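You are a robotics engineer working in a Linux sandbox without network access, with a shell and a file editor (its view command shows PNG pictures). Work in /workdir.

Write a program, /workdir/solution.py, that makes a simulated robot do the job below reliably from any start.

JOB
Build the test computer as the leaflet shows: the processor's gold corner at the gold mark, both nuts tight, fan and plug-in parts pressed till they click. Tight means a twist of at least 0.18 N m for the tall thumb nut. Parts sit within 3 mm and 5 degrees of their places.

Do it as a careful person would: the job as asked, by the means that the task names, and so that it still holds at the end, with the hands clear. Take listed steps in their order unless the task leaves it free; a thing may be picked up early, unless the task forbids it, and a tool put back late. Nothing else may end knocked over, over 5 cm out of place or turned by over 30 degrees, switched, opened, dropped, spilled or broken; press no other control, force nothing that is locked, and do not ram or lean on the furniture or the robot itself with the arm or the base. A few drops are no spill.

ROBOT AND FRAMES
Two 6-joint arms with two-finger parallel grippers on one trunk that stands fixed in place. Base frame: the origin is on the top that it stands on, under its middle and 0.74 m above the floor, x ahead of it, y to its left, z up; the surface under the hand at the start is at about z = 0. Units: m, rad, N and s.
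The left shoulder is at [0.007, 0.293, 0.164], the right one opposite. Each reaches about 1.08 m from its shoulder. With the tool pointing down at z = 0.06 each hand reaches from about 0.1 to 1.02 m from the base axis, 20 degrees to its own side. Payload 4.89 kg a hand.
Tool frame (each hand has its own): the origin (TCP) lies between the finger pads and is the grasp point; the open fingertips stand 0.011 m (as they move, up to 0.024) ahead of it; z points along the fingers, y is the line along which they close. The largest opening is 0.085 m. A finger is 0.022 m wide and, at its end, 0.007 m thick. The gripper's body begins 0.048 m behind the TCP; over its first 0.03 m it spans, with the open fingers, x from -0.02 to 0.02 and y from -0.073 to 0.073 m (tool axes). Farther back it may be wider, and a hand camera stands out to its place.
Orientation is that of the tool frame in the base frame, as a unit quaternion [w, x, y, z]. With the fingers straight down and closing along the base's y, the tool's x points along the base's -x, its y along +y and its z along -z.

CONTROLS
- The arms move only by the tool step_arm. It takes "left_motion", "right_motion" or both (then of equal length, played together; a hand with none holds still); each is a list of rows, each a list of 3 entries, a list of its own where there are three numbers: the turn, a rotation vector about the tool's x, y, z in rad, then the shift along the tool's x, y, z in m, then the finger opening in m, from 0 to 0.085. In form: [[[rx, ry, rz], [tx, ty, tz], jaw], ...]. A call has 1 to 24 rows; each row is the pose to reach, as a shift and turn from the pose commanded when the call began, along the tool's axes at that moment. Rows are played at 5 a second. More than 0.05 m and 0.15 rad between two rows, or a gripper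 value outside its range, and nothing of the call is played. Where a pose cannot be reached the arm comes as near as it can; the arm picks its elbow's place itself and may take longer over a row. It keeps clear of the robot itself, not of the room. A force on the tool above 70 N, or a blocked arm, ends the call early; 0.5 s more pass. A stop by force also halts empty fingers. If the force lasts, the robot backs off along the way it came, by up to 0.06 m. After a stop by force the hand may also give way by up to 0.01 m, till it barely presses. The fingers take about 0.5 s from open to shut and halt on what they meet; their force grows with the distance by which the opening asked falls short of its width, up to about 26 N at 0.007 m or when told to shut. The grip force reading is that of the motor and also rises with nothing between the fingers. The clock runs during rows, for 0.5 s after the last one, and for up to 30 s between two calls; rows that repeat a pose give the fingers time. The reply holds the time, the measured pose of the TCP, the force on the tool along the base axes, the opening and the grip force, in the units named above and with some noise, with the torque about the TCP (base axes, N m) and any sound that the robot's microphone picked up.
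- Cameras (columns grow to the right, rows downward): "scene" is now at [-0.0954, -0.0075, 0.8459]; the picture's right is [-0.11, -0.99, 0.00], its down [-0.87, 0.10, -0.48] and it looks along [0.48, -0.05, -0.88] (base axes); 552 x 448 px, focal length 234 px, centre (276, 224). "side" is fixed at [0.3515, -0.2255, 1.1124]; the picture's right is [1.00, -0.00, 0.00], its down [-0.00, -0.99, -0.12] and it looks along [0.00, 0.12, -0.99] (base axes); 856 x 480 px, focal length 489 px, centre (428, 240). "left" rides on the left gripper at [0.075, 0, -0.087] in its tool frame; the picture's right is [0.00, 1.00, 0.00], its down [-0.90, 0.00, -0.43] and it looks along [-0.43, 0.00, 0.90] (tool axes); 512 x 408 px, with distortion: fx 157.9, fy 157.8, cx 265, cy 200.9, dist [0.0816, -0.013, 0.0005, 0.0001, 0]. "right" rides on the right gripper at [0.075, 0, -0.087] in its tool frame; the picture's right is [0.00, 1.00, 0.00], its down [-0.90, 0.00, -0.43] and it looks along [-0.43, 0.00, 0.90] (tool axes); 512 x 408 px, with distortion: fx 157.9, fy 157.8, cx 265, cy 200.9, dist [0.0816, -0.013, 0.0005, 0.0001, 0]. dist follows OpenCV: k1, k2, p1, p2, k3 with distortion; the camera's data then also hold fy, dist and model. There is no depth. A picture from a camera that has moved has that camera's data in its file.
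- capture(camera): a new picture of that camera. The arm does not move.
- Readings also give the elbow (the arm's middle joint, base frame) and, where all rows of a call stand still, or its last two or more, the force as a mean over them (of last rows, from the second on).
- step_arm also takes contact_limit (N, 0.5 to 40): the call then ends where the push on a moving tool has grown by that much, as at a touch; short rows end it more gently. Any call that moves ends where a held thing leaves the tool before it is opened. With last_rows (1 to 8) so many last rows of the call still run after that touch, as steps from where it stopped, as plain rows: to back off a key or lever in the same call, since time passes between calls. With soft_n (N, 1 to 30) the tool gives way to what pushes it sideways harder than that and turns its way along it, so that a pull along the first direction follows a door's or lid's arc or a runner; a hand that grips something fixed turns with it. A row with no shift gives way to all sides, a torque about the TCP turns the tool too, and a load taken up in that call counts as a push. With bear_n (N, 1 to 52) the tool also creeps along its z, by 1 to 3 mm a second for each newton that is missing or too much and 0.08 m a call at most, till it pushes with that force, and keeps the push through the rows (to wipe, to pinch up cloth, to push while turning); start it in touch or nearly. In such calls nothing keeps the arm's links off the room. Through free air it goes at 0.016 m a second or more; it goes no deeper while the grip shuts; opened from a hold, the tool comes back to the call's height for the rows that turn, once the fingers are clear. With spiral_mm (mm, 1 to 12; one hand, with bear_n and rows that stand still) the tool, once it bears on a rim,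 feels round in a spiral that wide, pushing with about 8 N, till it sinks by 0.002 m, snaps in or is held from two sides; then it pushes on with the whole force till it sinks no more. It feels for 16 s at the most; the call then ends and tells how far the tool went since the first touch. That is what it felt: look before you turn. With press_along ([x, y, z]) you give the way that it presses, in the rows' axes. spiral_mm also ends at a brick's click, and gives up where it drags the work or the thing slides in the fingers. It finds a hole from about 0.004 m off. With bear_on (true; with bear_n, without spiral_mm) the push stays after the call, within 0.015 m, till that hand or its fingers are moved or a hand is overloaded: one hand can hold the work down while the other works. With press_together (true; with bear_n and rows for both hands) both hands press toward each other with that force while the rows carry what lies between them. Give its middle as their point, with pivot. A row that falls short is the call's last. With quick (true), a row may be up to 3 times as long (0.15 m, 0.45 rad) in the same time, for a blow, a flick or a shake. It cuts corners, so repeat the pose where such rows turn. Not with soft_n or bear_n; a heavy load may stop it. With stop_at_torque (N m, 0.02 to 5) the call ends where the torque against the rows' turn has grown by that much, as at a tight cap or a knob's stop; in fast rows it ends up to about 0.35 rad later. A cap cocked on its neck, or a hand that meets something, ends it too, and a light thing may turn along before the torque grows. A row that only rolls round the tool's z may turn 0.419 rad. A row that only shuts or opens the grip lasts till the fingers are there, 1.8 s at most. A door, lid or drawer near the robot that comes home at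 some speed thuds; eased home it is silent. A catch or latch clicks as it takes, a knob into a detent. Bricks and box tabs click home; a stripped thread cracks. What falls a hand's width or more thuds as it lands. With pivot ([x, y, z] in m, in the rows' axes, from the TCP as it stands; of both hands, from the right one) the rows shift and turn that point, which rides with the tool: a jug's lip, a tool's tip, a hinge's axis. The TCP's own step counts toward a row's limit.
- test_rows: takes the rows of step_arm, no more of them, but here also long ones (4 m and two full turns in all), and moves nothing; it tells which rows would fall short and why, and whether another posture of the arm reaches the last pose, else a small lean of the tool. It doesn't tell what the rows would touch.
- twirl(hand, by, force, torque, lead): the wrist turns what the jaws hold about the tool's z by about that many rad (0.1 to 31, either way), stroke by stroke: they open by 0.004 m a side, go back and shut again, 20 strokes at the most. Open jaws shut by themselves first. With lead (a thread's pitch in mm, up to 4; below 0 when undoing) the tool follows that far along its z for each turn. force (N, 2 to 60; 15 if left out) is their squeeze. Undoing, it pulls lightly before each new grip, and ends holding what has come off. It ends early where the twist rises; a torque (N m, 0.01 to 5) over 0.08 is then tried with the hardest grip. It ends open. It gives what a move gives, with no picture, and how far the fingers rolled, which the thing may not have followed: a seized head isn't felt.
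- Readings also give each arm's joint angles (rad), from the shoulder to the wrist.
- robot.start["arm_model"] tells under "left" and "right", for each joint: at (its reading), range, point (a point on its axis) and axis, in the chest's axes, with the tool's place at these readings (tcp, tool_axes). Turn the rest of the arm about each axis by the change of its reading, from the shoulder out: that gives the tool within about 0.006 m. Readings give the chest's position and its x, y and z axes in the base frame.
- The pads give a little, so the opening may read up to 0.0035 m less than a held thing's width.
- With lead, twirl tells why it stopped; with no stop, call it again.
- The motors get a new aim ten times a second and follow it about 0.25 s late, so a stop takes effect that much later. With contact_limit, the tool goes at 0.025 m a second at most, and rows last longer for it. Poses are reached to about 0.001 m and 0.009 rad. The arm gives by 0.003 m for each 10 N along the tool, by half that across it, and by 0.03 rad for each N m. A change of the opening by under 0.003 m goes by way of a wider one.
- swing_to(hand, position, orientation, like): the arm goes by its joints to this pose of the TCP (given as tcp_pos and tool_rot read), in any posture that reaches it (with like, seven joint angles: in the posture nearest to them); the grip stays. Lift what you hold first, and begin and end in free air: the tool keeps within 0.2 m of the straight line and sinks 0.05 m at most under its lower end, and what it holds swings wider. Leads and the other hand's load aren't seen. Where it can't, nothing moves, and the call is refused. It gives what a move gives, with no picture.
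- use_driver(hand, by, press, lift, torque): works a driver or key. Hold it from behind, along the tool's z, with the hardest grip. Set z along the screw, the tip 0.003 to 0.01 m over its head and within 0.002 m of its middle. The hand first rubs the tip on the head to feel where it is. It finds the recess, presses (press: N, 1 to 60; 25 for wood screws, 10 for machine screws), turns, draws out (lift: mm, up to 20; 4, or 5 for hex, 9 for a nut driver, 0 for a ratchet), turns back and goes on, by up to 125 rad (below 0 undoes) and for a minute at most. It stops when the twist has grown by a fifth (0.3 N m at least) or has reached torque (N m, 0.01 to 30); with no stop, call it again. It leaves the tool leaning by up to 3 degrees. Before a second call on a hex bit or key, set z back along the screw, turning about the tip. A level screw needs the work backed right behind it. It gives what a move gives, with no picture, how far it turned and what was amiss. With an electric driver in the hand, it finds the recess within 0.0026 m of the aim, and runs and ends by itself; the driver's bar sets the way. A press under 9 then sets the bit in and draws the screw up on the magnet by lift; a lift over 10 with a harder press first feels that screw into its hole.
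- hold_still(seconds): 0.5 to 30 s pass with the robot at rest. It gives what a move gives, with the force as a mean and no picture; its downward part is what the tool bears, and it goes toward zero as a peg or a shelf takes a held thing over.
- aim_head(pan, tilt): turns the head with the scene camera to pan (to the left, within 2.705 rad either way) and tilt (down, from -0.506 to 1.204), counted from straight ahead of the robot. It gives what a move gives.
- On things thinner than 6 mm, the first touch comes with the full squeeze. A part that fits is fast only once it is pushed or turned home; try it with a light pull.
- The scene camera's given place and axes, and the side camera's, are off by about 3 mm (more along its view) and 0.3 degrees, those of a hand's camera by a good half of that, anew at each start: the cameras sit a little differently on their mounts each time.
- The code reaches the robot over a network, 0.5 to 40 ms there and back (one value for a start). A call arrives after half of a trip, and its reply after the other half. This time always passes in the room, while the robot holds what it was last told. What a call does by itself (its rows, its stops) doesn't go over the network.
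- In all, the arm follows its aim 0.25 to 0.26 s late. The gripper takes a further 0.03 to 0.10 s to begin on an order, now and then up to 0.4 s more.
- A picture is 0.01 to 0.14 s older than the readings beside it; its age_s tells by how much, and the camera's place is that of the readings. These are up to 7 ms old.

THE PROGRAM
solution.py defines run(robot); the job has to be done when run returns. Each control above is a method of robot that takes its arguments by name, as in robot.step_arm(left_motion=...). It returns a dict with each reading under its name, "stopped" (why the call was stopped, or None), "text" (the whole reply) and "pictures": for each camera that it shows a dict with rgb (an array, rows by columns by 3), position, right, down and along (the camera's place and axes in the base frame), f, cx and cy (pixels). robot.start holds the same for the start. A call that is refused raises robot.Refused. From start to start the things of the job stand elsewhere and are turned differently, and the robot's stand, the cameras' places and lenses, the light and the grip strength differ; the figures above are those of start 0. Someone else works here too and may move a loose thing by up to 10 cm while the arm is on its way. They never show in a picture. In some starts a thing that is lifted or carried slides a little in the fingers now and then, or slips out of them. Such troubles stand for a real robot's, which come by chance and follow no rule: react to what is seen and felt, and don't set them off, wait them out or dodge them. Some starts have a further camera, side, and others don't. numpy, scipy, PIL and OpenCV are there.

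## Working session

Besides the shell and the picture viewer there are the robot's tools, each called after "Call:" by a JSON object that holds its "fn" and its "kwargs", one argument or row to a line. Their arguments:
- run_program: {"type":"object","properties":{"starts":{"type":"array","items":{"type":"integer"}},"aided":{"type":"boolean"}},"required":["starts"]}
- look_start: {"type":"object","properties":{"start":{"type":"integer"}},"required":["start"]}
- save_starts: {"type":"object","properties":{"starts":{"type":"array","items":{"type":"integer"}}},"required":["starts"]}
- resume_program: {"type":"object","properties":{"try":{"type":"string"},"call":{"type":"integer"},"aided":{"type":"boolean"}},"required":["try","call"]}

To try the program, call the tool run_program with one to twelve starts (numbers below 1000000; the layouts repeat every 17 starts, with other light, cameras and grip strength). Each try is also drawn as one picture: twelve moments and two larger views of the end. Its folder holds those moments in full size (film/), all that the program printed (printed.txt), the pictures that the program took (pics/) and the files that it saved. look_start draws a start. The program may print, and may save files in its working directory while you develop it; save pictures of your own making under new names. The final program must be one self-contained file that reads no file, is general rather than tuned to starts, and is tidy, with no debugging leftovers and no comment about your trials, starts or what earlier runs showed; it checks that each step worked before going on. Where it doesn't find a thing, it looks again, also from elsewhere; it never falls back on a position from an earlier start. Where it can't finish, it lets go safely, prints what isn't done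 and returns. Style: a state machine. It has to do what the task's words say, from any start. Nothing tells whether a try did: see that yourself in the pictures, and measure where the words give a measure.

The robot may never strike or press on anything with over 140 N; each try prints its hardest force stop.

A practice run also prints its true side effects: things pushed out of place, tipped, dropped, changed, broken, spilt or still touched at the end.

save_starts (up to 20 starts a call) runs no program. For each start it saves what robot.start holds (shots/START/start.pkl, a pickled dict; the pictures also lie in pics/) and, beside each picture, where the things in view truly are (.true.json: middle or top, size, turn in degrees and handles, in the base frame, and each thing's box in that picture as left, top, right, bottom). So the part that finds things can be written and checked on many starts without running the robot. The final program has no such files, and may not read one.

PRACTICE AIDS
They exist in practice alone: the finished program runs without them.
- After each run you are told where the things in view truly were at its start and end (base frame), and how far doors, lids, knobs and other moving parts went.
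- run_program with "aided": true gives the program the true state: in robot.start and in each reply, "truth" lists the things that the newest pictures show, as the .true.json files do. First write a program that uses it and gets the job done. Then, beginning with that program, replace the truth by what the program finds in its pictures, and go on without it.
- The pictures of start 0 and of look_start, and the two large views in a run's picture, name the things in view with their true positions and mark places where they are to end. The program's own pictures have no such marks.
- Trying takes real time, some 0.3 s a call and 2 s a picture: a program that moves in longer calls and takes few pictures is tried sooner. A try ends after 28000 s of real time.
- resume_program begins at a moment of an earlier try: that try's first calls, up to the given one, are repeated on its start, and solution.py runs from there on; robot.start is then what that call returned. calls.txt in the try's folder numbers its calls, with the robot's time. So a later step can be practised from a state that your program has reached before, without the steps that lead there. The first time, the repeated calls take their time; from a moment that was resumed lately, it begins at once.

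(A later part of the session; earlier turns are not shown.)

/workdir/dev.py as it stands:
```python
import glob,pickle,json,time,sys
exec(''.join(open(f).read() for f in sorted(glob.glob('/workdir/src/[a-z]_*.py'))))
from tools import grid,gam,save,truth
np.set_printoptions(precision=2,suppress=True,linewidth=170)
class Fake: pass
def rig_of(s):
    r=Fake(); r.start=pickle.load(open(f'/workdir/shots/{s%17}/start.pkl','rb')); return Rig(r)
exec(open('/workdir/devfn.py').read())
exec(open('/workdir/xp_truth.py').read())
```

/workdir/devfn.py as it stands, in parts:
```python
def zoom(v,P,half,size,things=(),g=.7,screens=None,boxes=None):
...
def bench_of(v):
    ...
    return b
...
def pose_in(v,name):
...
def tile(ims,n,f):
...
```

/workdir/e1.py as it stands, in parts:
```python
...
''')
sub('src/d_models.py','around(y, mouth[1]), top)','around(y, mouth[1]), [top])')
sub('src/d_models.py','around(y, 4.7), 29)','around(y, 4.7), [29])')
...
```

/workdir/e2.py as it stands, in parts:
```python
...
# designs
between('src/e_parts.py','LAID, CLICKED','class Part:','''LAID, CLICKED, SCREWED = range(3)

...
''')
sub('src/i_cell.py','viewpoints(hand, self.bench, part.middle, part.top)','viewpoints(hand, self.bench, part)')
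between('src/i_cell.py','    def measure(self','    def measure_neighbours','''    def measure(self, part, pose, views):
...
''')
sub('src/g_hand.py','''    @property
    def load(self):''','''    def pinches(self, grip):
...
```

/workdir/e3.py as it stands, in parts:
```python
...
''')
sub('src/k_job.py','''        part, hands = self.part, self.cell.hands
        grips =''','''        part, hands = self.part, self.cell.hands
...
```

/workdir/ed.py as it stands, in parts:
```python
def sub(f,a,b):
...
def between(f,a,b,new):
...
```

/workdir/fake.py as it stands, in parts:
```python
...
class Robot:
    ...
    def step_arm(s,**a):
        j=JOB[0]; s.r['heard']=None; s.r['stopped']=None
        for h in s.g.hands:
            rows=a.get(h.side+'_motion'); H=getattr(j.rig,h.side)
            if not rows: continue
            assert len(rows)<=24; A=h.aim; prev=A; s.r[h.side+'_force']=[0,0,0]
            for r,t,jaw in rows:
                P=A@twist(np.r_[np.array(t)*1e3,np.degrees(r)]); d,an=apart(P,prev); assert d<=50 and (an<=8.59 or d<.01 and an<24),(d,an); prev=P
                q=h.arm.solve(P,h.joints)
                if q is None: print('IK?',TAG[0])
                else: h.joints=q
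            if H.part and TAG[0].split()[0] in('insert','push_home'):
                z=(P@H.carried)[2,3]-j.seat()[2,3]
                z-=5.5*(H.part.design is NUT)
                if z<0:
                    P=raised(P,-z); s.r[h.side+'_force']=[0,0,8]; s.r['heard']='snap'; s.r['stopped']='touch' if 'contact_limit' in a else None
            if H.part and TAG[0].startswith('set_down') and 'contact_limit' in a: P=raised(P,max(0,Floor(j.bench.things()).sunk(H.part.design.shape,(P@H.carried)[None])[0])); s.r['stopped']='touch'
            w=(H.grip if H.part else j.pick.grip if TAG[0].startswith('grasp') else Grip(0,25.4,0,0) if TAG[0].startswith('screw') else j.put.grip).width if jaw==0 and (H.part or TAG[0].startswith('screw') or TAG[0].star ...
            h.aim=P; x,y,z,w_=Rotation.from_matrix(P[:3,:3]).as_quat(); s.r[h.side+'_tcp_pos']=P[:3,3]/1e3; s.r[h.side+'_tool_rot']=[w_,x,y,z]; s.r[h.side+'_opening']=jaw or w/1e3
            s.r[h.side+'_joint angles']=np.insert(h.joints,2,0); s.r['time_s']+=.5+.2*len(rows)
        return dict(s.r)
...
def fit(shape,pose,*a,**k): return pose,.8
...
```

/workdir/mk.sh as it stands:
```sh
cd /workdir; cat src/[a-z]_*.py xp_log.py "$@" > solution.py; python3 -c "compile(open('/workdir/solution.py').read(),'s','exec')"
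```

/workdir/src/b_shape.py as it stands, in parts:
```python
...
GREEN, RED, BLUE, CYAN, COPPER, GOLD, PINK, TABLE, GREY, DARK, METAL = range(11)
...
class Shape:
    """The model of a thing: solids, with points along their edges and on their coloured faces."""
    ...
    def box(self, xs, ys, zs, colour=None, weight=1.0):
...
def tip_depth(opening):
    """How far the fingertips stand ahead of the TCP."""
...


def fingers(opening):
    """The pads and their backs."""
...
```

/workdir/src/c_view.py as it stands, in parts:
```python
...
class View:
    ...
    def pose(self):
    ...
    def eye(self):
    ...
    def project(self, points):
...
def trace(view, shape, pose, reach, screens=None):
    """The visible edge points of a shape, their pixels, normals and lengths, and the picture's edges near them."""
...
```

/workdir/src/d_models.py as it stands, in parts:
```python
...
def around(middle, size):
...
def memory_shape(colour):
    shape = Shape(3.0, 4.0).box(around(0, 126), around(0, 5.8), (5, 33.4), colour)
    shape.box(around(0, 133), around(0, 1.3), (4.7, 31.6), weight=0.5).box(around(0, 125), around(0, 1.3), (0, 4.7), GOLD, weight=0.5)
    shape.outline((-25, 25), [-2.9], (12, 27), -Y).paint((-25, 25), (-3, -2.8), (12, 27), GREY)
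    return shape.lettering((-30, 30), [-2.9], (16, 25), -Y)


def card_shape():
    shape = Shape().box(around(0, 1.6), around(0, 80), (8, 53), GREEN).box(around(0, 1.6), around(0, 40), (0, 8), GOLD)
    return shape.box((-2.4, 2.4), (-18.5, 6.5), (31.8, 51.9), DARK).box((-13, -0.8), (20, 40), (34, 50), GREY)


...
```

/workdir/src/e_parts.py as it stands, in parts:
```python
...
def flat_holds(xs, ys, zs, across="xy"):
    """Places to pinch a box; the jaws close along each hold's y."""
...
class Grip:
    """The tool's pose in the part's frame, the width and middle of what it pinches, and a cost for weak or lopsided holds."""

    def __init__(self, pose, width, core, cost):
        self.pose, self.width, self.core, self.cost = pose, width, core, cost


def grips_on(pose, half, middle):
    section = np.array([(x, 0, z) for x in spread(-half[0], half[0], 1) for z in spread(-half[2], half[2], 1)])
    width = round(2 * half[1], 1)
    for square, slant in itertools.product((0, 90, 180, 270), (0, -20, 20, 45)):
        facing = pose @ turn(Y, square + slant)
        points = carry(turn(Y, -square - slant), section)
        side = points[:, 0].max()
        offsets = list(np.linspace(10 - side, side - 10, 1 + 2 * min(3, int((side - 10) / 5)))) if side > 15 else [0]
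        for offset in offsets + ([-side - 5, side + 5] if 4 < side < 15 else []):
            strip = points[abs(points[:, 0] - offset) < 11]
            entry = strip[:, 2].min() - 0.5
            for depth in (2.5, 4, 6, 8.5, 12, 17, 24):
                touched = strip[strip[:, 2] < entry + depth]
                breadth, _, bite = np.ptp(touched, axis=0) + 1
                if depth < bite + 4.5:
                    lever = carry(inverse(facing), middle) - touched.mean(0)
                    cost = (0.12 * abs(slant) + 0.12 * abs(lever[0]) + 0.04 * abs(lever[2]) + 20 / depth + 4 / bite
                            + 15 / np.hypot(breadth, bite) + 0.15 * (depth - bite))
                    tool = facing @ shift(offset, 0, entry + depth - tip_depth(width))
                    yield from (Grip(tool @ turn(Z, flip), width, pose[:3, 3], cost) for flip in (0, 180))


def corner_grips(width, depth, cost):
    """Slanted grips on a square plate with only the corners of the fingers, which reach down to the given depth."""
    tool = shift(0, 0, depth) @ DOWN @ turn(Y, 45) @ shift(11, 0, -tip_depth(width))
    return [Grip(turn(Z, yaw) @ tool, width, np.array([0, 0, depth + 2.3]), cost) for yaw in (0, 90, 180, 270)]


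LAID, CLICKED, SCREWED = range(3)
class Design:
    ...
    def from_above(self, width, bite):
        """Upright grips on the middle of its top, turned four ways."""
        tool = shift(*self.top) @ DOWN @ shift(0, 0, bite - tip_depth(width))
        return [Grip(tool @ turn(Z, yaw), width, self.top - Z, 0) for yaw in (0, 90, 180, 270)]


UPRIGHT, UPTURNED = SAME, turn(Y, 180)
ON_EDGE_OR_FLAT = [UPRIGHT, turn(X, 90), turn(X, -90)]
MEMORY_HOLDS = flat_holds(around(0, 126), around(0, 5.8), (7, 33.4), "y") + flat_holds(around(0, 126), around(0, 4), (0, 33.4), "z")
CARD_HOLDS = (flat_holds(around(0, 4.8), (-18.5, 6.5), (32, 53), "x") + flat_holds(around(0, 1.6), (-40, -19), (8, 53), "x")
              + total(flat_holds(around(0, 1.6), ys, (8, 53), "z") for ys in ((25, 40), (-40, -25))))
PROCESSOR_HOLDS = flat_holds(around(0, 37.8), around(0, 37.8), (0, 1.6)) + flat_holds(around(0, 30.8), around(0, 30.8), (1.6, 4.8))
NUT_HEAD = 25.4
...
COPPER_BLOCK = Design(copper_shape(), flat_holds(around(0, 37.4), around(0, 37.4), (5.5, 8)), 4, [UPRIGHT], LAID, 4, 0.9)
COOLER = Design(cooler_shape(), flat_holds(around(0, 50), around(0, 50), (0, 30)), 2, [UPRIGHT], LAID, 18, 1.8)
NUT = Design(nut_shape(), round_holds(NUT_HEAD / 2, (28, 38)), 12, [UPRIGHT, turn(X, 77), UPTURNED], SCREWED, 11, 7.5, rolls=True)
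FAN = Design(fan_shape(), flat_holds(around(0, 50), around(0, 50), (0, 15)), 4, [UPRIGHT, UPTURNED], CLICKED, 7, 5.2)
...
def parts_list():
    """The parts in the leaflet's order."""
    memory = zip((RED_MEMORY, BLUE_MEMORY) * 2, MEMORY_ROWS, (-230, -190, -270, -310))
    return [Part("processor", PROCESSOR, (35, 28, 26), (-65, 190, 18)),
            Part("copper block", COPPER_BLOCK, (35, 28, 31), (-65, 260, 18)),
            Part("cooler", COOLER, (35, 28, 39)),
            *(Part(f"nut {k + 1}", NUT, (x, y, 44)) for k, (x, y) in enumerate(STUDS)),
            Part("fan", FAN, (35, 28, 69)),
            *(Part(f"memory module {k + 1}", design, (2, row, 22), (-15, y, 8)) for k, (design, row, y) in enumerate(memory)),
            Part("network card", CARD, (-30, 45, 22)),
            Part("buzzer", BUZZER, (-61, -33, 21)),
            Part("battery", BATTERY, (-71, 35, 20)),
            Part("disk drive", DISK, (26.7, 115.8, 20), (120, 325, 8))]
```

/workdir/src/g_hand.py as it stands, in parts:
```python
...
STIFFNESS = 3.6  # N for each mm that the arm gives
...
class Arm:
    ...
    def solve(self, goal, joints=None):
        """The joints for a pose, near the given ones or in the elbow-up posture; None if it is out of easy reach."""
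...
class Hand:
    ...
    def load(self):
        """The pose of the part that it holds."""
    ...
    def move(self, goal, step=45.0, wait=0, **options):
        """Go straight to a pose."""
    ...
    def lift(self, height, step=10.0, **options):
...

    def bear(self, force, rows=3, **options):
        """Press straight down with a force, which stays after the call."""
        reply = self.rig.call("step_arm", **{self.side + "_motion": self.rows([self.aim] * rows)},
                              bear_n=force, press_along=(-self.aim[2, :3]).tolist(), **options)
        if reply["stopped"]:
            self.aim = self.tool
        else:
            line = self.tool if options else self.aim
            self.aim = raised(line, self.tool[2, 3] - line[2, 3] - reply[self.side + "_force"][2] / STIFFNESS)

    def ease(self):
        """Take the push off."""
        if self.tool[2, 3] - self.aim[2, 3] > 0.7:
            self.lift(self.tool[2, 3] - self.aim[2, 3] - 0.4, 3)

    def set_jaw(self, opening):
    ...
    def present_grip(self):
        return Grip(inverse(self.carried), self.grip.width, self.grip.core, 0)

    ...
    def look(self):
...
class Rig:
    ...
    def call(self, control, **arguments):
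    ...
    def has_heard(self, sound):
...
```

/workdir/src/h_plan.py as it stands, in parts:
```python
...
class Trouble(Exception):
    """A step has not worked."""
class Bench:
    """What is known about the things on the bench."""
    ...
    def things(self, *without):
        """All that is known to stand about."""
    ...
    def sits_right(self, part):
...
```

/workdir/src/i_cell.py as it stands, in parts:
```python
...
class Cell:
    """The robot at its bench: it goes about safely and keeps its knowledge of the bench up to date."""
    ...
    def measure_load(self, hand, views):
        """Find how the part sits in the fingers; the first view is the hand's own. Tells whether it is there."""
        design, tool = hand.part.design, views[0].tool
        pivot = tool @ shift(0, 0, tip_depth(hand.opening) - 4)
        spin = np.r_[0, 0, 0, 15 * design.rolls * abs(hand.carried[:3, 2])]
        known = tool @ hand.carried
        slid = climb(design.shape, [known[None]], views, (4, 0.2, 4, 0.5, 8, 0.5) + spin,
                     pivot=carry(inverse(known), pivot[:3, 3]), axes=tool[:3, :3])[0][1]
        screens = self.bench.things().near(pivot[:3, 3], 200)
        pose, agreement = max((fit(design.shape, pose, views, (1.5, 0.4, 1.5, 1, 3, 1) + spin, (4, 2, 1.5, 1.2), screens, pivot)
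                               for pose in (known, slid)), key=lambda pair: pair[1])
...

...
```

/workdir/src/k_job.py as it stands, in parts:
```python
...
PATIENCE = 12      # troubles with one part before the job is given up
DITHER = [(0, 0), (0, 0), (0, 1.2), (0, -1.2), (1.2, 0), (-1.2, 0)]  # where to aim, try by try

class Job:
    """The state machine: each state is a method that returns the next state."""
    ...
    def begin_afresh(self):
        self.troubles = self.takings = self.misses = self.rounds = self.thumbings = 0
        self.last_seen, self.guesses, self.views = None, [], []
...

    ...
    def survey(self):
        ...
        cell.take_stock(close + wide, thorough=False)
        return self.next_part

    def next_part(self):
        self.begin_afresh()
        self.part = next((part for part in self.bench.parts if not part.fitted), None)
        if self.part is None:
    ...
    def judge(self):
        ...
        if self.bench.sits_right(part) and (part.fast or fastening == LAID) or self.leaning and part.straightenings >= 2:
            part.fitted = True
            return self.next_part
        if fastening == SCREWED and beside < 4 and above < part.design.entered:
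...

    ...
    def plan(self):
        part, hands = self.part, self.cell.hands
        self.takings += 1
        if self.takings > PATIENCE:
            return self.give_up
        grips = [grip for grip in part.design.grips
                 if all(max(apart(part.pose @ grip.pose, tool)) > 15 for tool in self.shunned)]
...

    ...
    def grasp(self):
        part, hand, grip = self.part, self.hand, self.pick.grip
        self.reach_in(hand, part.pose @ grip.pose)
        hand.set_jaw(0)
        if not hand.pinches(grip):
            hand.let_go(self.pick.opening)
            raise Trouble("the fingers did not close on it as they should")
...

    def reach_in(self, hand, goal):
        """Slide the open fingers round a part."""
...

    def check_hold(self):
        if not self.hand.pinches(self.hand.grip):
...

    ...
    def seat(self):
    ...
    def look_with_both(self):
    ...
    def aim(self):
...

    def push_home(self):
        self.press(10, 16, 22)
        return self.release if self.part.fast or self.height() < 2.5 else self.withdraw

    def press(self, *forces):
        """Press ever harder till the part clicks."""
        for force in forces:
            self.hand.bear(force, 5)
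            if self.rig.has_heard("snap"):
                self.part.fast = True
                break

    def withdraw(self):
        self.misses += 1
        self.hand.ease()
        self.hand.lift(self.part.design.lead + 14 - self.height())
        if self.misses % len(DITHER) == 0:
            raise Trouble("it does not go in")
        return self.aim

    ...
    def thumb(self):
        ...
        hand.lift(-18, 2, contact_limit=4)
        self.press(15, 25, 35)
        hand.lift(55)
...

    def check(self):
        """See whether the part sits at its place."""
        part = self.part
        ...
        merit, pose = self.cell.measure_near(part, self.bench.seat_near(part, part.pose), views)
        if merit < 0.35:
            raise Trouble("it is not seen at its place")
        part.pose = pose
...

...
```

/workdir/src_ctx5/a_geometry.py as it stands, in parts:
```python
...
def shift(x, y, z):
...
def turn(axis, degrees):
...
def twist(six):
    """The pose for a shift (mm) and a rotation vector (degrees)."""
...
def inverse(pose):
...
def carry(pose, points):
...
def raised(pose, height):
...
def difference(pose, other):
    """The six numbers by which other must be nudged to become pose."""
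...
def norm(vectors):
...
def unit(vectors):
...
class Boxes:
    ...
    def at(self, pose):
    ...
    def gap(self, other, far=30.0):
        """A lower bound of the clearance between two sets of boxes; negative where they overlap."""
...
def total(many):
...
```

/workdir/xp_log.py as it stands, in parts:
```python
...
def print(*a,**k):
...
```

```bash
cd /workdir; W=190 sh lg.sh 012_start6 '^inspect network card' | head -48; python3 lg2.py 012_start6 'nut'; python3 lg2.py 012_start13 'nut|fan'
```

```text
inspect network card #503 t876
judge network card #510 t886
 r w45 o61 c10.7+2.8 tip[-5 31 30] z[-0.9 -0.3 0] y[0 0 1] -> l w5 o21 c3.3+2.7 tip[0 -6 29] z[0 0 -1] y[1 0 0] PASS
hand_over network card #517 t900
 #518 r [351.4 -11.5 249.7] F [-0.2 0.1 -0.2] o45.3
 #519 l [272.6 42.7 267.5] F [0.4 0.2 0.2] o14.7
 load True [0.5 0.3 0.4 -0.3 0.1 0.3] [1.27, 0.44] e-t[-0.1 1.2 -0.1] y-173 t50
 #522 l [293.1 24.6 245.7] F [0.6 0.4 -0.2] o14.7
 #523 l [293.1 23.7 246] F [0 -0.7 0.4] o14.7
 #524 l [308.1 11.5 229.3] F [0.4 0.5 0.3] o14.7
 #525 l [308.1 11.6 229.3] F [0.2 0 0] o12.2
 #526 l [308.1 11.6 229.2] F [-0.1 0.1 -0.1] o14.8
 #527 l [282.4 34 258.2] F [-1.3 0.7 0.7] o14.8
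!! network card: the other hand did not get hold of it
recover network card #527 t917
regrip network card #528 t918
hand_over network card #530 t926
 #531 r [351.5 -11.7 249.5] F [-0.7 -1 -0.2] o44.9
 #532 l [273.5 41.8 267.5] F [-0.1 0.1 0.1] o14.8
 load True [0.1 0 -0.1 0.3 -0.1 0] [1.25, 0.39] e-t[0.1 1 -0.3] y-173 t50
 #535 l [293.1 24.3 245.3] F [-0.3 0.2 -0.2] o14.8
 #536 l [291.8 23.5 245.6] F [0.2 0.3 -1] o14.8
 #537 l [293.2 23.5 245.7] F [-0.9 -0.6 -0.2] o14.8
 #538 l [307.4 10.7 229.2] F [-0.4 0 0.6] o14.8
 #539 l [307.5 11.1 229.1] F [0.2 1.1 -0.1] o12.0
 #540 l [307.6 11 229.2] F [0 0.8 -0.3] o14.7
 #541 l [282 33.7 256.8] F [1.6 -0.5 0.2] o14.7
!! network card: the other hand did not get hold of it
recover network card #541 t942
regrip network card #542 t943
hand_over network card #544 t951
 #545 r [351.6 -11.7 249.6] F [0.1 -0.4 -0.6] o44.9
 #546 l [270.1 37.7 268.3] F [-0.3 -0.7 0.9] o14.7
 #547 l [274.5 40.9 267.2] F [-0.5 0.3 -0.2] o14.7
 load True [-0.1 0 0.1 -0.4 0.1 -0.2] [1.27, 0.32] e-t[0.1 0.9 -0.2] y-173 t50
 #550 l [294.1 23.2 244.8] F [0.6 0.6 -0.2] o14.7
 #551 l [293.9 23.2 245.6] F [-0.4 -0.1 0] o14.7
 #552 l [293.8 23.2 245.5] F [0.6 -0.7 -0.3] o14.7
 #553 l [293 22.2 246.6] F [-0.3 -0.4 -0.2] o14.7
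 #554 l [306.2 12.1 232.6] F [1.7 0 -1.2] o15.2 ["TOUCH
 #555 l [279.4 35 262.4] F [0.2 0.5 -0.3] o14.9
!! network card: the fingers met something
recover network card #555 t967
regrip network card #556 t968
hand_over network card #558 t976
 #559 r [351.9 -11.4 249.4] F [0.2 0.4 0.3] o44.9
 #560 l [272.3 39.7 267.4] F [0.6 -0.4 -0.8] o14.9
 load True [0 0 -0.1 0.1 -0.2 -0] [1.27, 0.43] e-t[0.3 1 -0.8] y-173 t50
 l w25 o41 c4.4+2.3 tip[-0 0 26.] z[-0 0 -1.] y[-0.9 -0.5 0 ] -> l w25 o41 c4.4+2.6 tip[-0 0 26.] z[-0 0 -1.] y[-0.9 -0.5 0 ]
 load True [-0.9 0.6 -0.3 -0.7 -0.2 -12.5] [0.65, 0.68] e-t[-0 -1 0.6] y-150 t1
   ins est(-0.0 -0.6) e-t(-0.0 -0.7 0.2) t0: T:5.8 b5:5.8 F [-0.8 -0.5 4.4]
 measure nut 1 0.86 [-0.8 0.8 2.1 -0 0 -0 ] [0.86] tilt 0 e-t[-1.4 0.7 2.1] y173 t0
 measure nut 1 0.86 [5.5 -1.1 -2.7 -1.1 -6.7 0.1] [0.86] tilt 0 e-t[-4 1.7 7.1] y173 t0
 l w25 o41 c4.4+1.8 tip[-0 0 26.] z[-0 0 -1.] y[0.5 0.9 0 ] -> l w25 o41 c4.4+2.9 tip[-0 0 26.] z[-0 0 -1.] y[0.5 0.9 0 ]
 load True [0 0.3 -0.8 -0.1 0.1 9.7] [0.89, 0.48] e-t[0.1 -0.3 0.4] y149 t0
   ins est(-0.1 -0.4) e-t(0.2 -0.4 -0.0) t0: T:5.7 b5:5.7 F [-0.8 0.9 4.2]
 measure nut 2 0.93 [-1.4 1.4 3.3 -0 0 0 ] [0.93] tilt 0 e-t[-1.2 0.7 3.3] y133 t0
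 measure nut 2 1.16 [0.7 -1 -0 -1.6 -0.9 -0.3] [1.16] tilt 19 e-t[6.8 -3.5 -2.1] y133 t0
!! nut 2: it does not sit right
 astray 0.8 0.6
 l w25 o41 c4.4+1.7 tip[0 0 26.] z[0 0 -1.] y[0.9 -0.5 0 ] -> l w25 o41 c4.4+2.6 tip[0 0 26.] z[0 0 -1.] y[0.9 -0.5 0 ]
 load True [0.1 0.1 1 -0.3 0.5 -8.5] [0.55, 0.31] e-t[-0.4 -0.2 -0.4] y-139 t0
   ins est(0.0 0.3) e-t(-0.2 -0.3 -0.2) t0: T:5.7 b5:5.7 F [-1.3 0.9 4.1]
 measure nut 1 0.81 [0.6 0.8 1.2 0 0 0 ] [0.79] tilt 0 e-t[1.3 0.4 1.2] y-173 t0
 measure nut 1 0.97 [-1.1 -1 -2.5 -0.2 0.8 -0 ] [0.97] tilt 0 e-t[2.2 1.5 3.6] y-173 t0
!! nut 1: it does not sit right
 astray 0.3 0.2
 l w25 o41 c4.4+2.0 tip[0 0 26.] z[0 0 -1.] y[0.5 -0.9 0 ] -> l w25 o41 c4.4+2.9 tip[0 0 26.] z[0 0 -1.] y[0.5 -0.9 0 ]
 load True [-0.3 -0.3 0.2 0.6 -0.1 -11.6] [0.86, 0.59] e-t[0 -0.1 -0.5] y125 t1
   ins est(0.1 -0.3) e-t(-0.1 0.1 -0.7) t0: T:5.4 b5:5.4 F [-0.9 1.2 4.2]
 measure nut 2 0.59 [1.6 1.3 3 -0 0 0 ] [0.59] tilt 0 e-t[1.2 0.7 3 ] y90 t0
 measure nut 2 0.84 [0 -0.8 -0.5 -1 -0 0.5] [0.84] tilt 26 e-t[-8.3 -5 -1.7] y90 t0
!! nut 2: it does not sit right
 astray 0.2 0.0
 l w50 o66 c3.5+1.9 tip[0 0 6.] z[0 0 -1.] y[0 1 0.] -> l w50 o66 c3.5+2.8 tip[0 0 6.] z[0 0 -1.] y[0 1 0.]
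 #250 l t558 [404 211.2 176.8] F [-1.4 0 0.6] o0.0 [heard: thud, stopped in row 11 (left hand): the held thing left the tool; the commanded pose is no
!! fan: the left hand was stopped on its way
find fan #252
 l w50 o66 c2.7+3.2 tip[0 0 3.] z[0 0 -1.] y[1 0 0.] -> l w50 o66 c2.7+3.2 tip[0 0 3.] z[0 0 -1.] y[1 0 0.]
 load True [-0.8 -0.1 4.9 0.2 -0.2 -0.1] [0.98, 1.27] e-t[0.2 -0.6 -0.3] y-89 t0
   ins est(0.0 -0.9) e-t(-0.1 -0.4 -0.2) t0: T:-0.6* b5:-0.6 b10:-0.6 F [-1.6 -1.5 9.1]
 measure fan 1.11 [0.2 -0.8 -0.6 -0 0 0.1] [1.00, 1.06] tilt 0 e-t[-0.1 -0.5 -0 ] y-90 t0
 measure fan 1.11 [-0.1 -0 -0.1 -0.1 0.3 0.2] [1.00, 1.06] tilt 0 e-t[-0.1 -0.5 -0 ] y-90 t0
```

```bash
cd /workdir; export OMP_NUM_THREADS=1 OPENBLAS_NUM_THREADS=1; cat > w5.py <<'E'
from dev import *
ims=[]
for run in ('012_start6','012_start13'):
    V,rig,d=load(run); name='network card'
    W=[v for v in V if v.tag=='hand_over '+name][:2]
    for v in W:
        p,T=pose_in(v,name); c=carry(T,p.design.middle)
        ims+=[zoom(v,c,55,400,[(p.design.shape,T)])]
    v=[v for v in V if v.tag=='approach '+name][0]; p,T=pose_in(v,name); ims+=[zoom(v,carry(T,p.design.middle),55,400,[(p.design.shape,T)])]
tile(ims,3,'a.png')
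E
python3 w5.py
```

```text
(no output)
```

View /workdir/v/a.png

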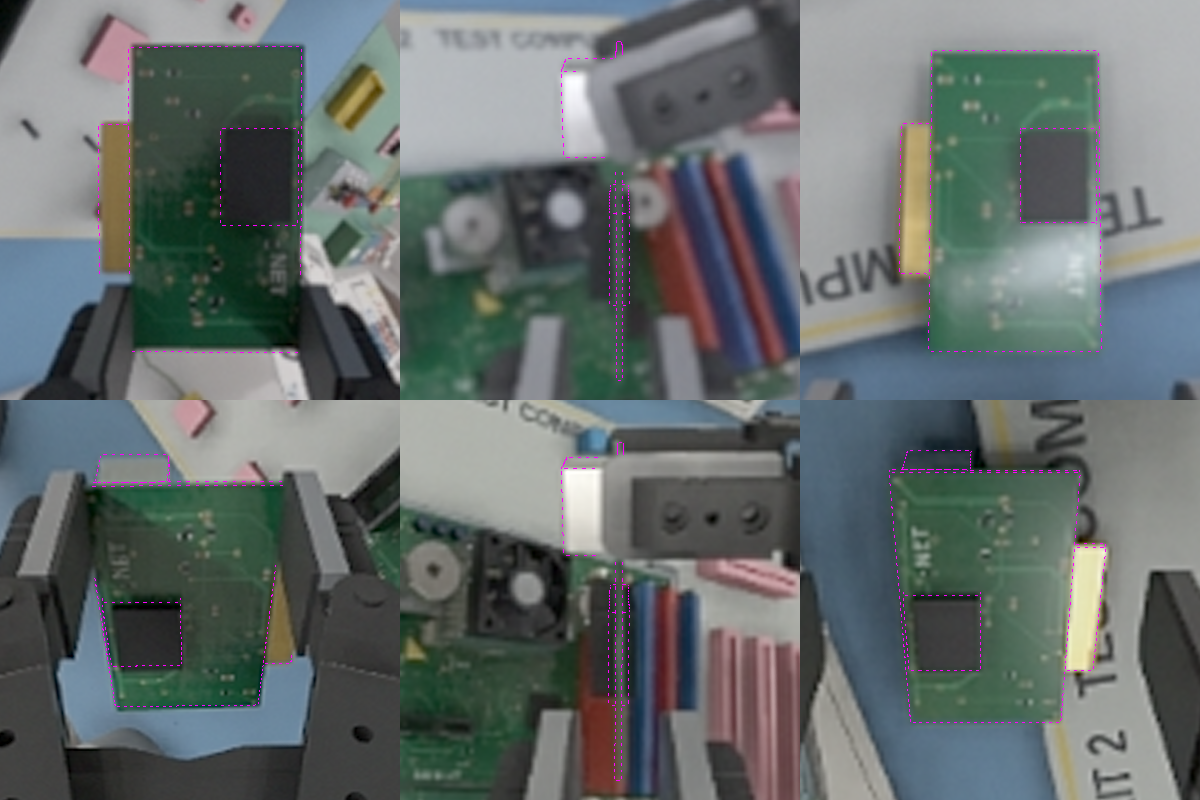

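```bash
cd /workdir; export OMP_NUM_THREADS=1 OPENBLAS_NUM_THREADS=1; cat >> devfn.py <<'E'
def dimfit(groups,make,x0,slack=1.5,reaches=(3,2,1.5,1.2,1.2)):
    """groups: (views,pose,pose slack,screens). Joint fit of the dimensions and each group's pose."""
    x=np.array(x0,float); n=len(x); T=[g[1] for g in groups]
    for reach in reaches:
        sh=make(*x); D=[]
        for k in range(n):
            for h in (1e-3,-1e-3):
                s2=make(*(x+h*np.eye(n)[k]))
                if s2.edges.shape==sh.edges.shape: break
            D.append((s2.edges[:,:3]-sh.edges[:,:3])/h)
        D=np.array(D); idx={tuple(p):i for i,p in enumerate(sh.edges[:,:3])}; J=[];C=[];P=[];Ln=[]; m=n+6*len(groups)
        for gi,(views,_,ps,scr) in enumerate(groups):
            for v in views:
                pts,pix,nrm,ln,cl,pl=trace(v,sh,T[gi],reach,scr)
                if not len(pts): continue
                ii=[idx[tuple(p)] for p in pts]; j=np.zeros((len(pts),m))
                for k in range(n): j[:,k]=((v.project(carry(T[gi],pts+.01*D[k][ii]))-pix)*nrm).sum(1)/.01
                for k in range(6): j[:,n+6*gi+k]=((v.project(carry(T[gi]@twist(.01*np.eye(6)[k]),pts))-pix)*nrm).sum(1)/.01
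                J.append(j);C.append(cl);P.append(pl);Ln.append(ln)
        J,C,P,Ln=map(np.concatenate,(J,C,P,Ln)); S=np.r_[np.broadcast_to(slack,n),np.concatenate([g[2] for g in groups])]; d=np.zeros(m)
        for w in (1.5,1.,.7,.5):
            e=P-(J@d)[:,None]; ne=np.arange(len(P)),np.argmax(C*np.exp(-.5*(e/max(1.2,reach/2))**2),1); W=Ln*C[ne]/(1+(e[ne]/w)**2)**2
            d=np.linalg.solve(J.T@(J*W[:,None])+np.diag(1/S**2),J.T@(P[ne]*W))
        x+=d[:n]; T=[t@twist(d[n+6*g:n+6*g+6]) for g,t in enumerate(T)]
    return x,T,np.average(C[ne]*np.exp(-.5*(e[ne]/.7)**2),weights=Ln)
E
cat > w7.py <<'E'
from dev import *
G=[];M=[];ims=[]
for run in ('012_start0','012_start6','012_start13','012_start10'):
    V,rig,d=load(run); name='network card'
    for tag,n in (('hand_over ',2),('inspect ',2)):
        W=[v for v in V if v.tag==tag+name][:n]
        if not W: continue
        ref=W[0] if n==2 and tag[0]=='h' else [v for v in V if v.tag=='approach '+name][0]
        if tag[0]=='i': W.append(ref)
        p,T=pose_in(ref,name); G.append((W,T,[1.5]*6,None))
    for k in (1,2,3,4):
        name='memory module %d'%k
        W=[v for v in V if v.tag=='inspect '+name][:2]; A=[v for v in V if v.tag=='approach '+name][:1]
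        if W and A and k!=2: p,T=pose_in(A[0],name); M.append((W+A,T,[1]*6,bench_of(A[0]).things(*[q for q in bench_of(A[0]).parts]) ))
        W=[v for v in V if v.tag=='aim '+name][:2]
        if W and k==1: p,T=pose_in(W[0],name); M.append((W,W[0].tool@W[0].log['hands'][W[0].hand.side]['carried'],[1,.3,1,.01,1,.3],bench_of(W[0]).things()))
def card(a,b,y0,y1,z0,z1,jx,jy0,jy1,jz0,jz1):
    s=Shape().box(around(0, 1.6), around(0, 80), (8, 53), GREEN).box(around(0, 1.6), around(0, 40), (0, 8), GOLD)
    return s.box((a,b), (y0,y1), (z0,z1), DARK).box((jx, -0.8), (jy0,jy1), (jz0,jz1), GREY)
x,T,a=dimfit(G,card,[-6,6,-18.5,6.5,32,52,-13,20,40,34,50]); print(x,a)
def mem(L,t,z0,z1,pl,p0,p1,gl):
    s=Shape(3.0, 4.0).box(around(0, L), around(0, t), (z0,z1), RED)
    return s.box(around(0, pl), around(0, 1.3), (p0,p1), weight=0.5).box(around(0, gl), around(0, 1.3), (0, p0), GOLD, weight=0.5)
x2,T2,a=dimfit(M,mem,[126,5.8,5.5,33.1,133,4.7,31.6,125]); print(x2,a,[round(float(t[2,3]),1) for t in T2])
x2,T2,a=dimfit([m for m in M if m[2][3]<.1],mem,[126,5.8,5.5,33.1,133,4.7,31.6,125]); print(x2,a)
for g,t in list(zip(G,T))[:4]:
    for v in g[0][:2]: ims.append(zoom(v,carry(t,(0,0,28)),52,300,[(card(*x),t)]))
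tile(ims,4,'a.png')
E
python3 w7.py
```

```text
[ -7.52   3.97 -17.86   5.89  32.15  52.11 -12.19  20.53  39.88  33.83  49.82] 0.7616096608930503
[125.59   5.54   5.67  33.23 132.52   5.01  31.47 124.82] 0.7481800538312989 [8.9, 44.8, 9.1, 8.8, 8.9, 44.1, 7.8, 9.1, 8.6, 47.0, 8.6, 9.0, 9.1, 46.3, 9.0]
[125.78   6.57   5.99  33.13 132.61   4.99  31.31 125.02] 0.7707724581266053
```

View /workdir/v/a.png

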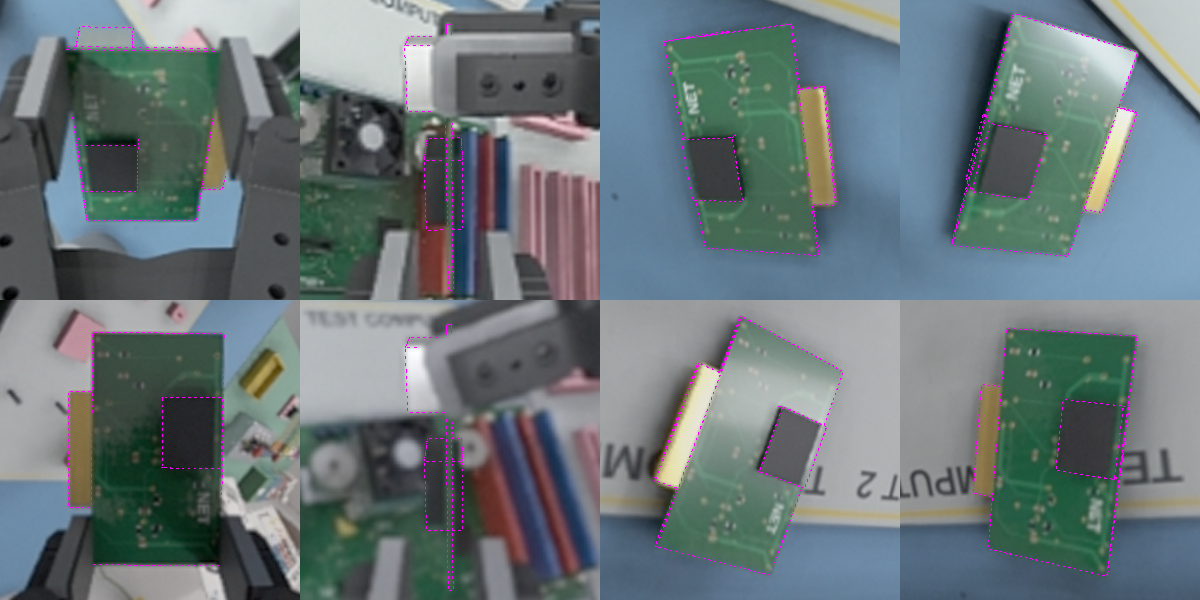

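```bash
cd /workdir; export OMP_NUM_THREADS=1 OPENBLAS_NUM_THREADS=1; cat > e4.py <<'E'
from ed import *
M='src/d_models.py'
sub(M,'''    shape = Shape(3.0, 4.0).box(around(0, 126), around(0, 5.8), (5, 33.4), colour)
    shape.box(around(0, 133), around(0, 1.3), (4.7, 31.6), weight=0.5).box(around(0, 125), around(0, 1.3), (0, 4.7), GOLD, weight=0.5)''',
'''    shape = Shape(3.0, 4.0).box(around(0, 125.7), around(0, 5.8), (5.8, 33.2), colour)
    shape.box(around(0, 132.6), around(0, 1.3), (5, 31.4), weight=0.5).box(around(0, 125), around(0, 1.3), (-0.4, 5), GOLD, weight=0.5)''')
sub(M,'shape.box((-2.4, 2.4), (-18.5, 6.5), (31.8, 51.9), DARK).box((-13, -0.8), (20, 40), (34, 50), GREY)','shape.box((-7.8, 4), (-18, 6), (32, 52), DARK).box((-12.4, -0.8), (20, 40), (34, 50), GREY)')
P='src/e_parts.py'
sub(P,'(7, 33.4), "y") + flat_holds(around(0, 126), around(0, 4), (0, 33.4), "z")','(7, 33.2), "y") + flat_holds(around(0, 126), around(0, 4), (-0.4, 33.2), "z")')
between(P,'CARD_HOLDS =','PROCESSOR_HOLDS','''CARD_HOLDS = flat_holds((-8, 4), (-18, 6), (32, 52), "x") + total(flat_holds(around(0, 1.6), ys, (8, 53), "z") for ys in ((25, 40), (-40, -25)))
''')
sub(P,'(2, row, 22), (-15, y, 8)','(2, row, 22), (-15, y, 9)')
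sub(P,'(0, 30)), 2, [UPRIGHT], LAID, 18, 1.8)','(0, 30)), 2,\n                [UPRIGHT, turn(Y, 90), turn(Y, -90), UPTURNED], LAID, 18, 1.8)')
H='src/g_hand.py'
between(H,'    def bear(self','    def ease','''    def bear(self, force, sways=(0, 0, 0), **options):
        """Press straight down with a force, which stays after the call; sway sideways by so much, row by row."""
        along = unit(np.cross(self.aim[:3, 1], Z))
        rows = self.rows([shift(*sway * along) @ self.aim for sway in sways])
        reply = self.rig.call("step_arm", **{self.side + "_motion": rows}, bear_n=force, press_along=(-self.aim[2, :3]).tolist(), **options)
        if reply["stopped"]:
            self.aim = self.tool
        else:
            line = self.tool if options else self.aim
            self.aim = raised(line, self.tool[2, 3] - line[2, 3] - reply[self.side + "_force"][2] / STIFFNESS)

''')
C='src/i_cell.py'
sub(C,'''        pose, agreement = max((fit(design.shape, pose, views, (1.5, 0.4, 1.5, 1, 3, 1) + spin, (4, 2, 1.5, 1.2), screens, pivot)''',
'''        rocking = 0.25 if hand.grip.bite > 10 else 0.8
        pose, agreement = max((fit(design.shape, pose, views, (1.5, 0.4, 1.5, rocking, 3, 1) + spin, (4, 2, 1.5, 1.2), screens, pivot)''')
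sub(P,'''    """The tool's pose in the part's frame, the width and middle of what it pinches, and a cost for weak or lopsided holds."""

    def __init__(self, pose, width, core, cost):
        self.pose, self.width, self.core, self.cost = pose, width, core, cost''','''    """The tool's pose in the part's frame; the width, middle and depth of what it pinches; a cost for weak or lopsided holds."""

    def __init__(self, pose, width, core, bite=0.0, cost=0.0):
        self.pose, self.width, self.core, self.bite, self.cost = pose, width, core, bite, cost''')
sub(P,'width, pose[:3, 3], cost) for flip','width, pose[:3, 3], bite, cost) for flip')
sub(P,'np.array([0, 0, depth + 2.3]), cost)','np.array([0, 0, depth + 2.3]), cost=cost)')
sub(P,'width, self.top - Z, 0) for','width, self.top - Z) for')
sub(H,'self.grip.width, self.grip.core, 0)','self.grip.width, self.grip.core, self.grip.bite)')
J='src/k_job.py'
sub(J,'''DITHER = [''','''SWAYS = (-1, -1, 0.7, 0.7, -1, -1, 0.7, 0.7, -0.3, -0.3)  # to work a part in that rubs in its slot
DITHER = [''')
sub(J,'''        self.reach_in(hand, part.pose @ grip.pose)
        hand.set_jaw(0)''','''        self.reach_in(hand, part.pose @ grip.pose)
        if grip.bite < 7 and fingers(grip.width).at(raised(hand.aim, -2.5)).gap(self.bench.things(part)) < 0:
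            self.feel_ground(hand, grip)
        hand.set_jaw(0)''')
sub(J,'''    def check_hold(self):''','''    def feel_ground(self, hand, grip):
        """Bring the fingers so low that they will just clear the ground when they shut, and reach farther."""
        planned, growth = hand.aim, (tip_depth(grip.width) - tip_depth(hand.opening)) * -hand.aim[2, 2]
        if hand.lift(-growth - 5, 1, contact_limit=3):
            hand.move(raised(planned, hand.tool[2, 3] - planned[2, 3] + growth + 0.2), wait=1)
        else:
            hand.move(planned, wait=1)

    def check_hold(self):''')
between(J,'    def push_home(self):','    def withdraw','''    def push_home(self):
        hand = self.hand
        self.press((10, 16, 22), SWAYS)
        if self.part.fast:
            return self.release
        hand.ease()
        seen = self.cell.measure_load(hand, self.look_with_both())
        way = carry(hand.load, self.part.design.foot) - carry(self.seat(), self.part.design.foot)
        return self.release if seen and (abs(way) < (2, 2, 3)).all() else self.withdraw

    def press(self, forces, sways=(0,) * 5):
        """Press ever harder till the part clicks."""
        for force in forces:
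            if not self.rig.has_heard("snap"):
                self.hand.bear(force, sways)
        self.part.fast = self.rig.has_heard("snap")

''')
sub(J,'self.press(15, 25, 35)','self.press((15, 25, 35))')
between(J,'        if merit < 0.35:\n            raise Trouble("it is not seen at its place")','        part.fitted = True\n        part.pose','''        expected, part.pose = part.pose, pose
        if merit < 0.35 or not self.bench.sits_right(part) or not part.fast and part.design.fastening != LAID:
            part.pose = expected
            return self.inspect
''')
sub(J,'"""See whether the part sits at its place."""','"""See whether the part sits at its place; in doubt, take a closer look."""')
sub(J,'''        self.takings += 1
        if self.takings > PATIENCE:
            return self.give_up
''','')
sub(J,'''            return self.next_part
        if fastening == SCREWED and''','''            return self.next_part
        self.attempts += 1
        if self.attempts > PATIENCE:
            return self.give_up
        if fastening == SCREWED and''')
sub(J,'self.troubles = self.takings =','self.troubles = self.attempts =')
sub('fake.py','Grip(0,25.4,0,0)','Grip(0,25.4,0)')
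E
python3 e4.py; cat > xp6.py <<'E'

# experiment: skip some parts
SKIP=%s
_survey=Job.survey
def survey(self):
    r=_survey(self)
    for k in SKIP: self.bench.parts[k].fitted=True
    _mb=Bench.move_board
    def mb(b,board):
        keep=[(b.parts[k],b.parts[k].pose) for k in SKIP]; _mb(b,board)
        for p,T in keep: p.pose=T
    Bench.move_board=mb
    _sr=Bench.sits_right
    Bench.sits_right=lambda b,p: b.parts.index(p) in SKIP or _sr(b,p)
    return r
Job.survey=survey
E
cat > w8.py <<'E'
from dev import *
for run in ('012_start0','012_start6','012_start13','012_start10','010_start0','010_start13'):
    V,rig,d=load(run); out=[]
    for k in (1,2,3,4):
        name='memory module %d'%k
        W=[v for v in V if v.tag=='aim '+name][:2]
        if len(W)<2: continue
        p,T=pose_in(W[0],name); h=W[0].hand; s=W[0].log['hands'][h.side]; h.part=p; h.carried=old=s['carried']; h.opening=s['opening']
        h.grip=Grip(inverse(old),6,0,33.2-carry(inverse(old),[0,0,tip_depth(6)])[2])
        c=Cell.__new__(Cell); c.bench=bench_of(W[0]); c.measure_load(h,W)
        t=min((t for t in W[1].log['truth'] if 'memory' in t['name']),key=lambda t:norm(np.array(t['centre'])*1e3-carry(T,p.design.middle)))
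        print(run,k,'bite %.0f'%h.grip.bite,difference(h.carried,old).round(1),'t',t['tilt'],(carry(W[0].tool@h.carried,p.design.middle)-np.array(t['centre'])*1e3).round(1))
E
python3 w8.py; timeout 200 python3 w4.py 10 | sed 's/  */ /g; s/\. / /g; s/\.\]/]/g; s/ y\[[^]]*\]//g' | cut -c1-190
```

```text
012_start0 1 bite 17 [-0.3  0.   0.3  0.2  0.2  0.3] t 0 [0.9 0.7 0.2]
012_start0 2 bite 5 [ 0.3  1.9 -2.2 -2.9 -0.5 -0. ] t 6 [0.6 2.4 2. ]
012_start0 3 bite 7 [ 0.5 -0.2  1.2  0.5  0.4  0.4] t 0 [ 0.1  0.3 -0.6]
012_start0 4 bite 7 [-0.1 -0.8  0.8  1.6  0.2  0.3] t 0 [ 0.6 -0.7 -1.2]
012_start6 1 bite 17 [-0.7  0.2  0.8  0.4  0.2  0.2] t 0 [ 0.6  0.6 -0.5]
012_start6 2 bite 5 [-0.1  2.5 -1.2 -3.3 -0.3 -0.3] t 4 [ 0.6  0.5 -0.5]
012_start6 3 bite 5 [-0.1  0.6 -0.5 -0.9  0.4  0.3] t 1 [ 0.2 -0.1 -0.7]
012_start6 4 bite 7 [-0.2 -0.6  0.4  1.3  0.  -0. ] t 2 [-0.   0.2 -0. ]
012_start13 1 bite 16 [-0.5 -0.4  0.   0.8 -0.3  0.2] t 0 [ 1.  -0.1 -0.5]
012_start13 2 bite 6 [ 0.5 -0.4  0.3  0.9 -0.3 -0.5] t 1 [-0.1 -0.1 -0.6]
012_start13 3 bite 3 [-0.3 -1.  -0.   1.7 -0.3 -0.6] t 3 [ 0.4  0.5 -0.7]
012_start13 4 bite 6 [-0.1  0.7  0.5 -1.3 -0.3 -0.6] t 2 [ 0.3 -0.3 -0.7]
012_start10 1 bite 17 [-0.6 -0.1  0.6  0.4  0.3  0.3] t 0 [ 0.2  0.5 -0.2]
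012_start10 2 bite 7 [-0.2 -0.6  0.1  1.4  0.3  0.2] t 2 [ 0.9  0.3 -0.5]
012_start10 3 bite 4 [-0.2 -1.3  0.5  2.4  0.   0.5] t 2 [-0.3  0.3 -0.6]
010_start0 1 bite 16 [-0.1 -0.1  0.7  0.1 -0.   0.2] t 0 [-0.1 -0.2 -0.4]
010_start0 2 bite 10 [-0.2  0.5  0.6 -1.2  0.4  0.3] t 1 [ 0.8  0.3 -0.3]
010_start0 3 bite 7 [-0.2  0.2  0.4 -0.7  0.   0.4] t 2 [ 0.7 -0.5 -0.5]
010_start0 4 bite 8 [-0.1 -0.3  1.   0.5  0.1  0.2] t 0 [-0.2 -0.3 -0.9]
010_start13 1 bite 16 [-0.6  0.1  0.2  0.1 -0.3  0.2] t 0 [ 1.   0.2 -0.3]
010_start13 2 bite 10 [-0.4  0.3  0.4 -0.2 -0.3 -0.4] t 1 [ 0.1  0.3 -0.5]
010_start13 3 bite 11 [-0.  -0.4  0.5  0.2  0.4  0.7] t 1 [ 0.7 -0.5 -1.1]
010_start13 4 bite 6 [-0.1  1.1  0.1 -1.  -0.1  0.1] t 3 [-0.1  0.7 -0.1]
network card 0 [1 0.2 0 ] direct inf | picks 150 pass 20 l w45 o61 c10.7+2.7 tip[-5 31 30] z[-0.9 -0.3 0 ] -> r w12 o28 c3.4+2.4 tip[-2 -6 35] z[ 0 0 -1] ang 90 2s
network card 0 [1 0.2 0 ] direct inf | picks 13 pass 22 l w45 o61 c10.7+3.3 tip[-5 34 30] z[-0.9 0.3 -0 ] -> r w12 o28 c4.7+2.3 tip[ -2 -22 35] z[ 0 0 -1] ang 90 2s
network card 1 [-1 0 0] direct inf | picks 88 pass 23 l w45 o61 c12.6+3.8 tip[ 3 32 30] z[ 1 -0 0] -> r w12 o28 c3.4+2.4 tip[-2 -6 35] z[ 0 0 -1] ang 90 2s
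network card 1 [-1 0 0] direct inf | picks 9 pass 25 l w45 o61 c14.2+3.7 tip[ 3 -44 30] z[ 1 -0 0] -> r w12 o28 c3.4+2.4 tip[-2 -6 35] z[ 0 0 -1] ang 90 1s
```

```bash
cd /workdir; sed 's/%s/range(6)/' xp6.py > /tmp/x.py; sh mk.sh /tmp/x.py
```

```text
(no output)
```

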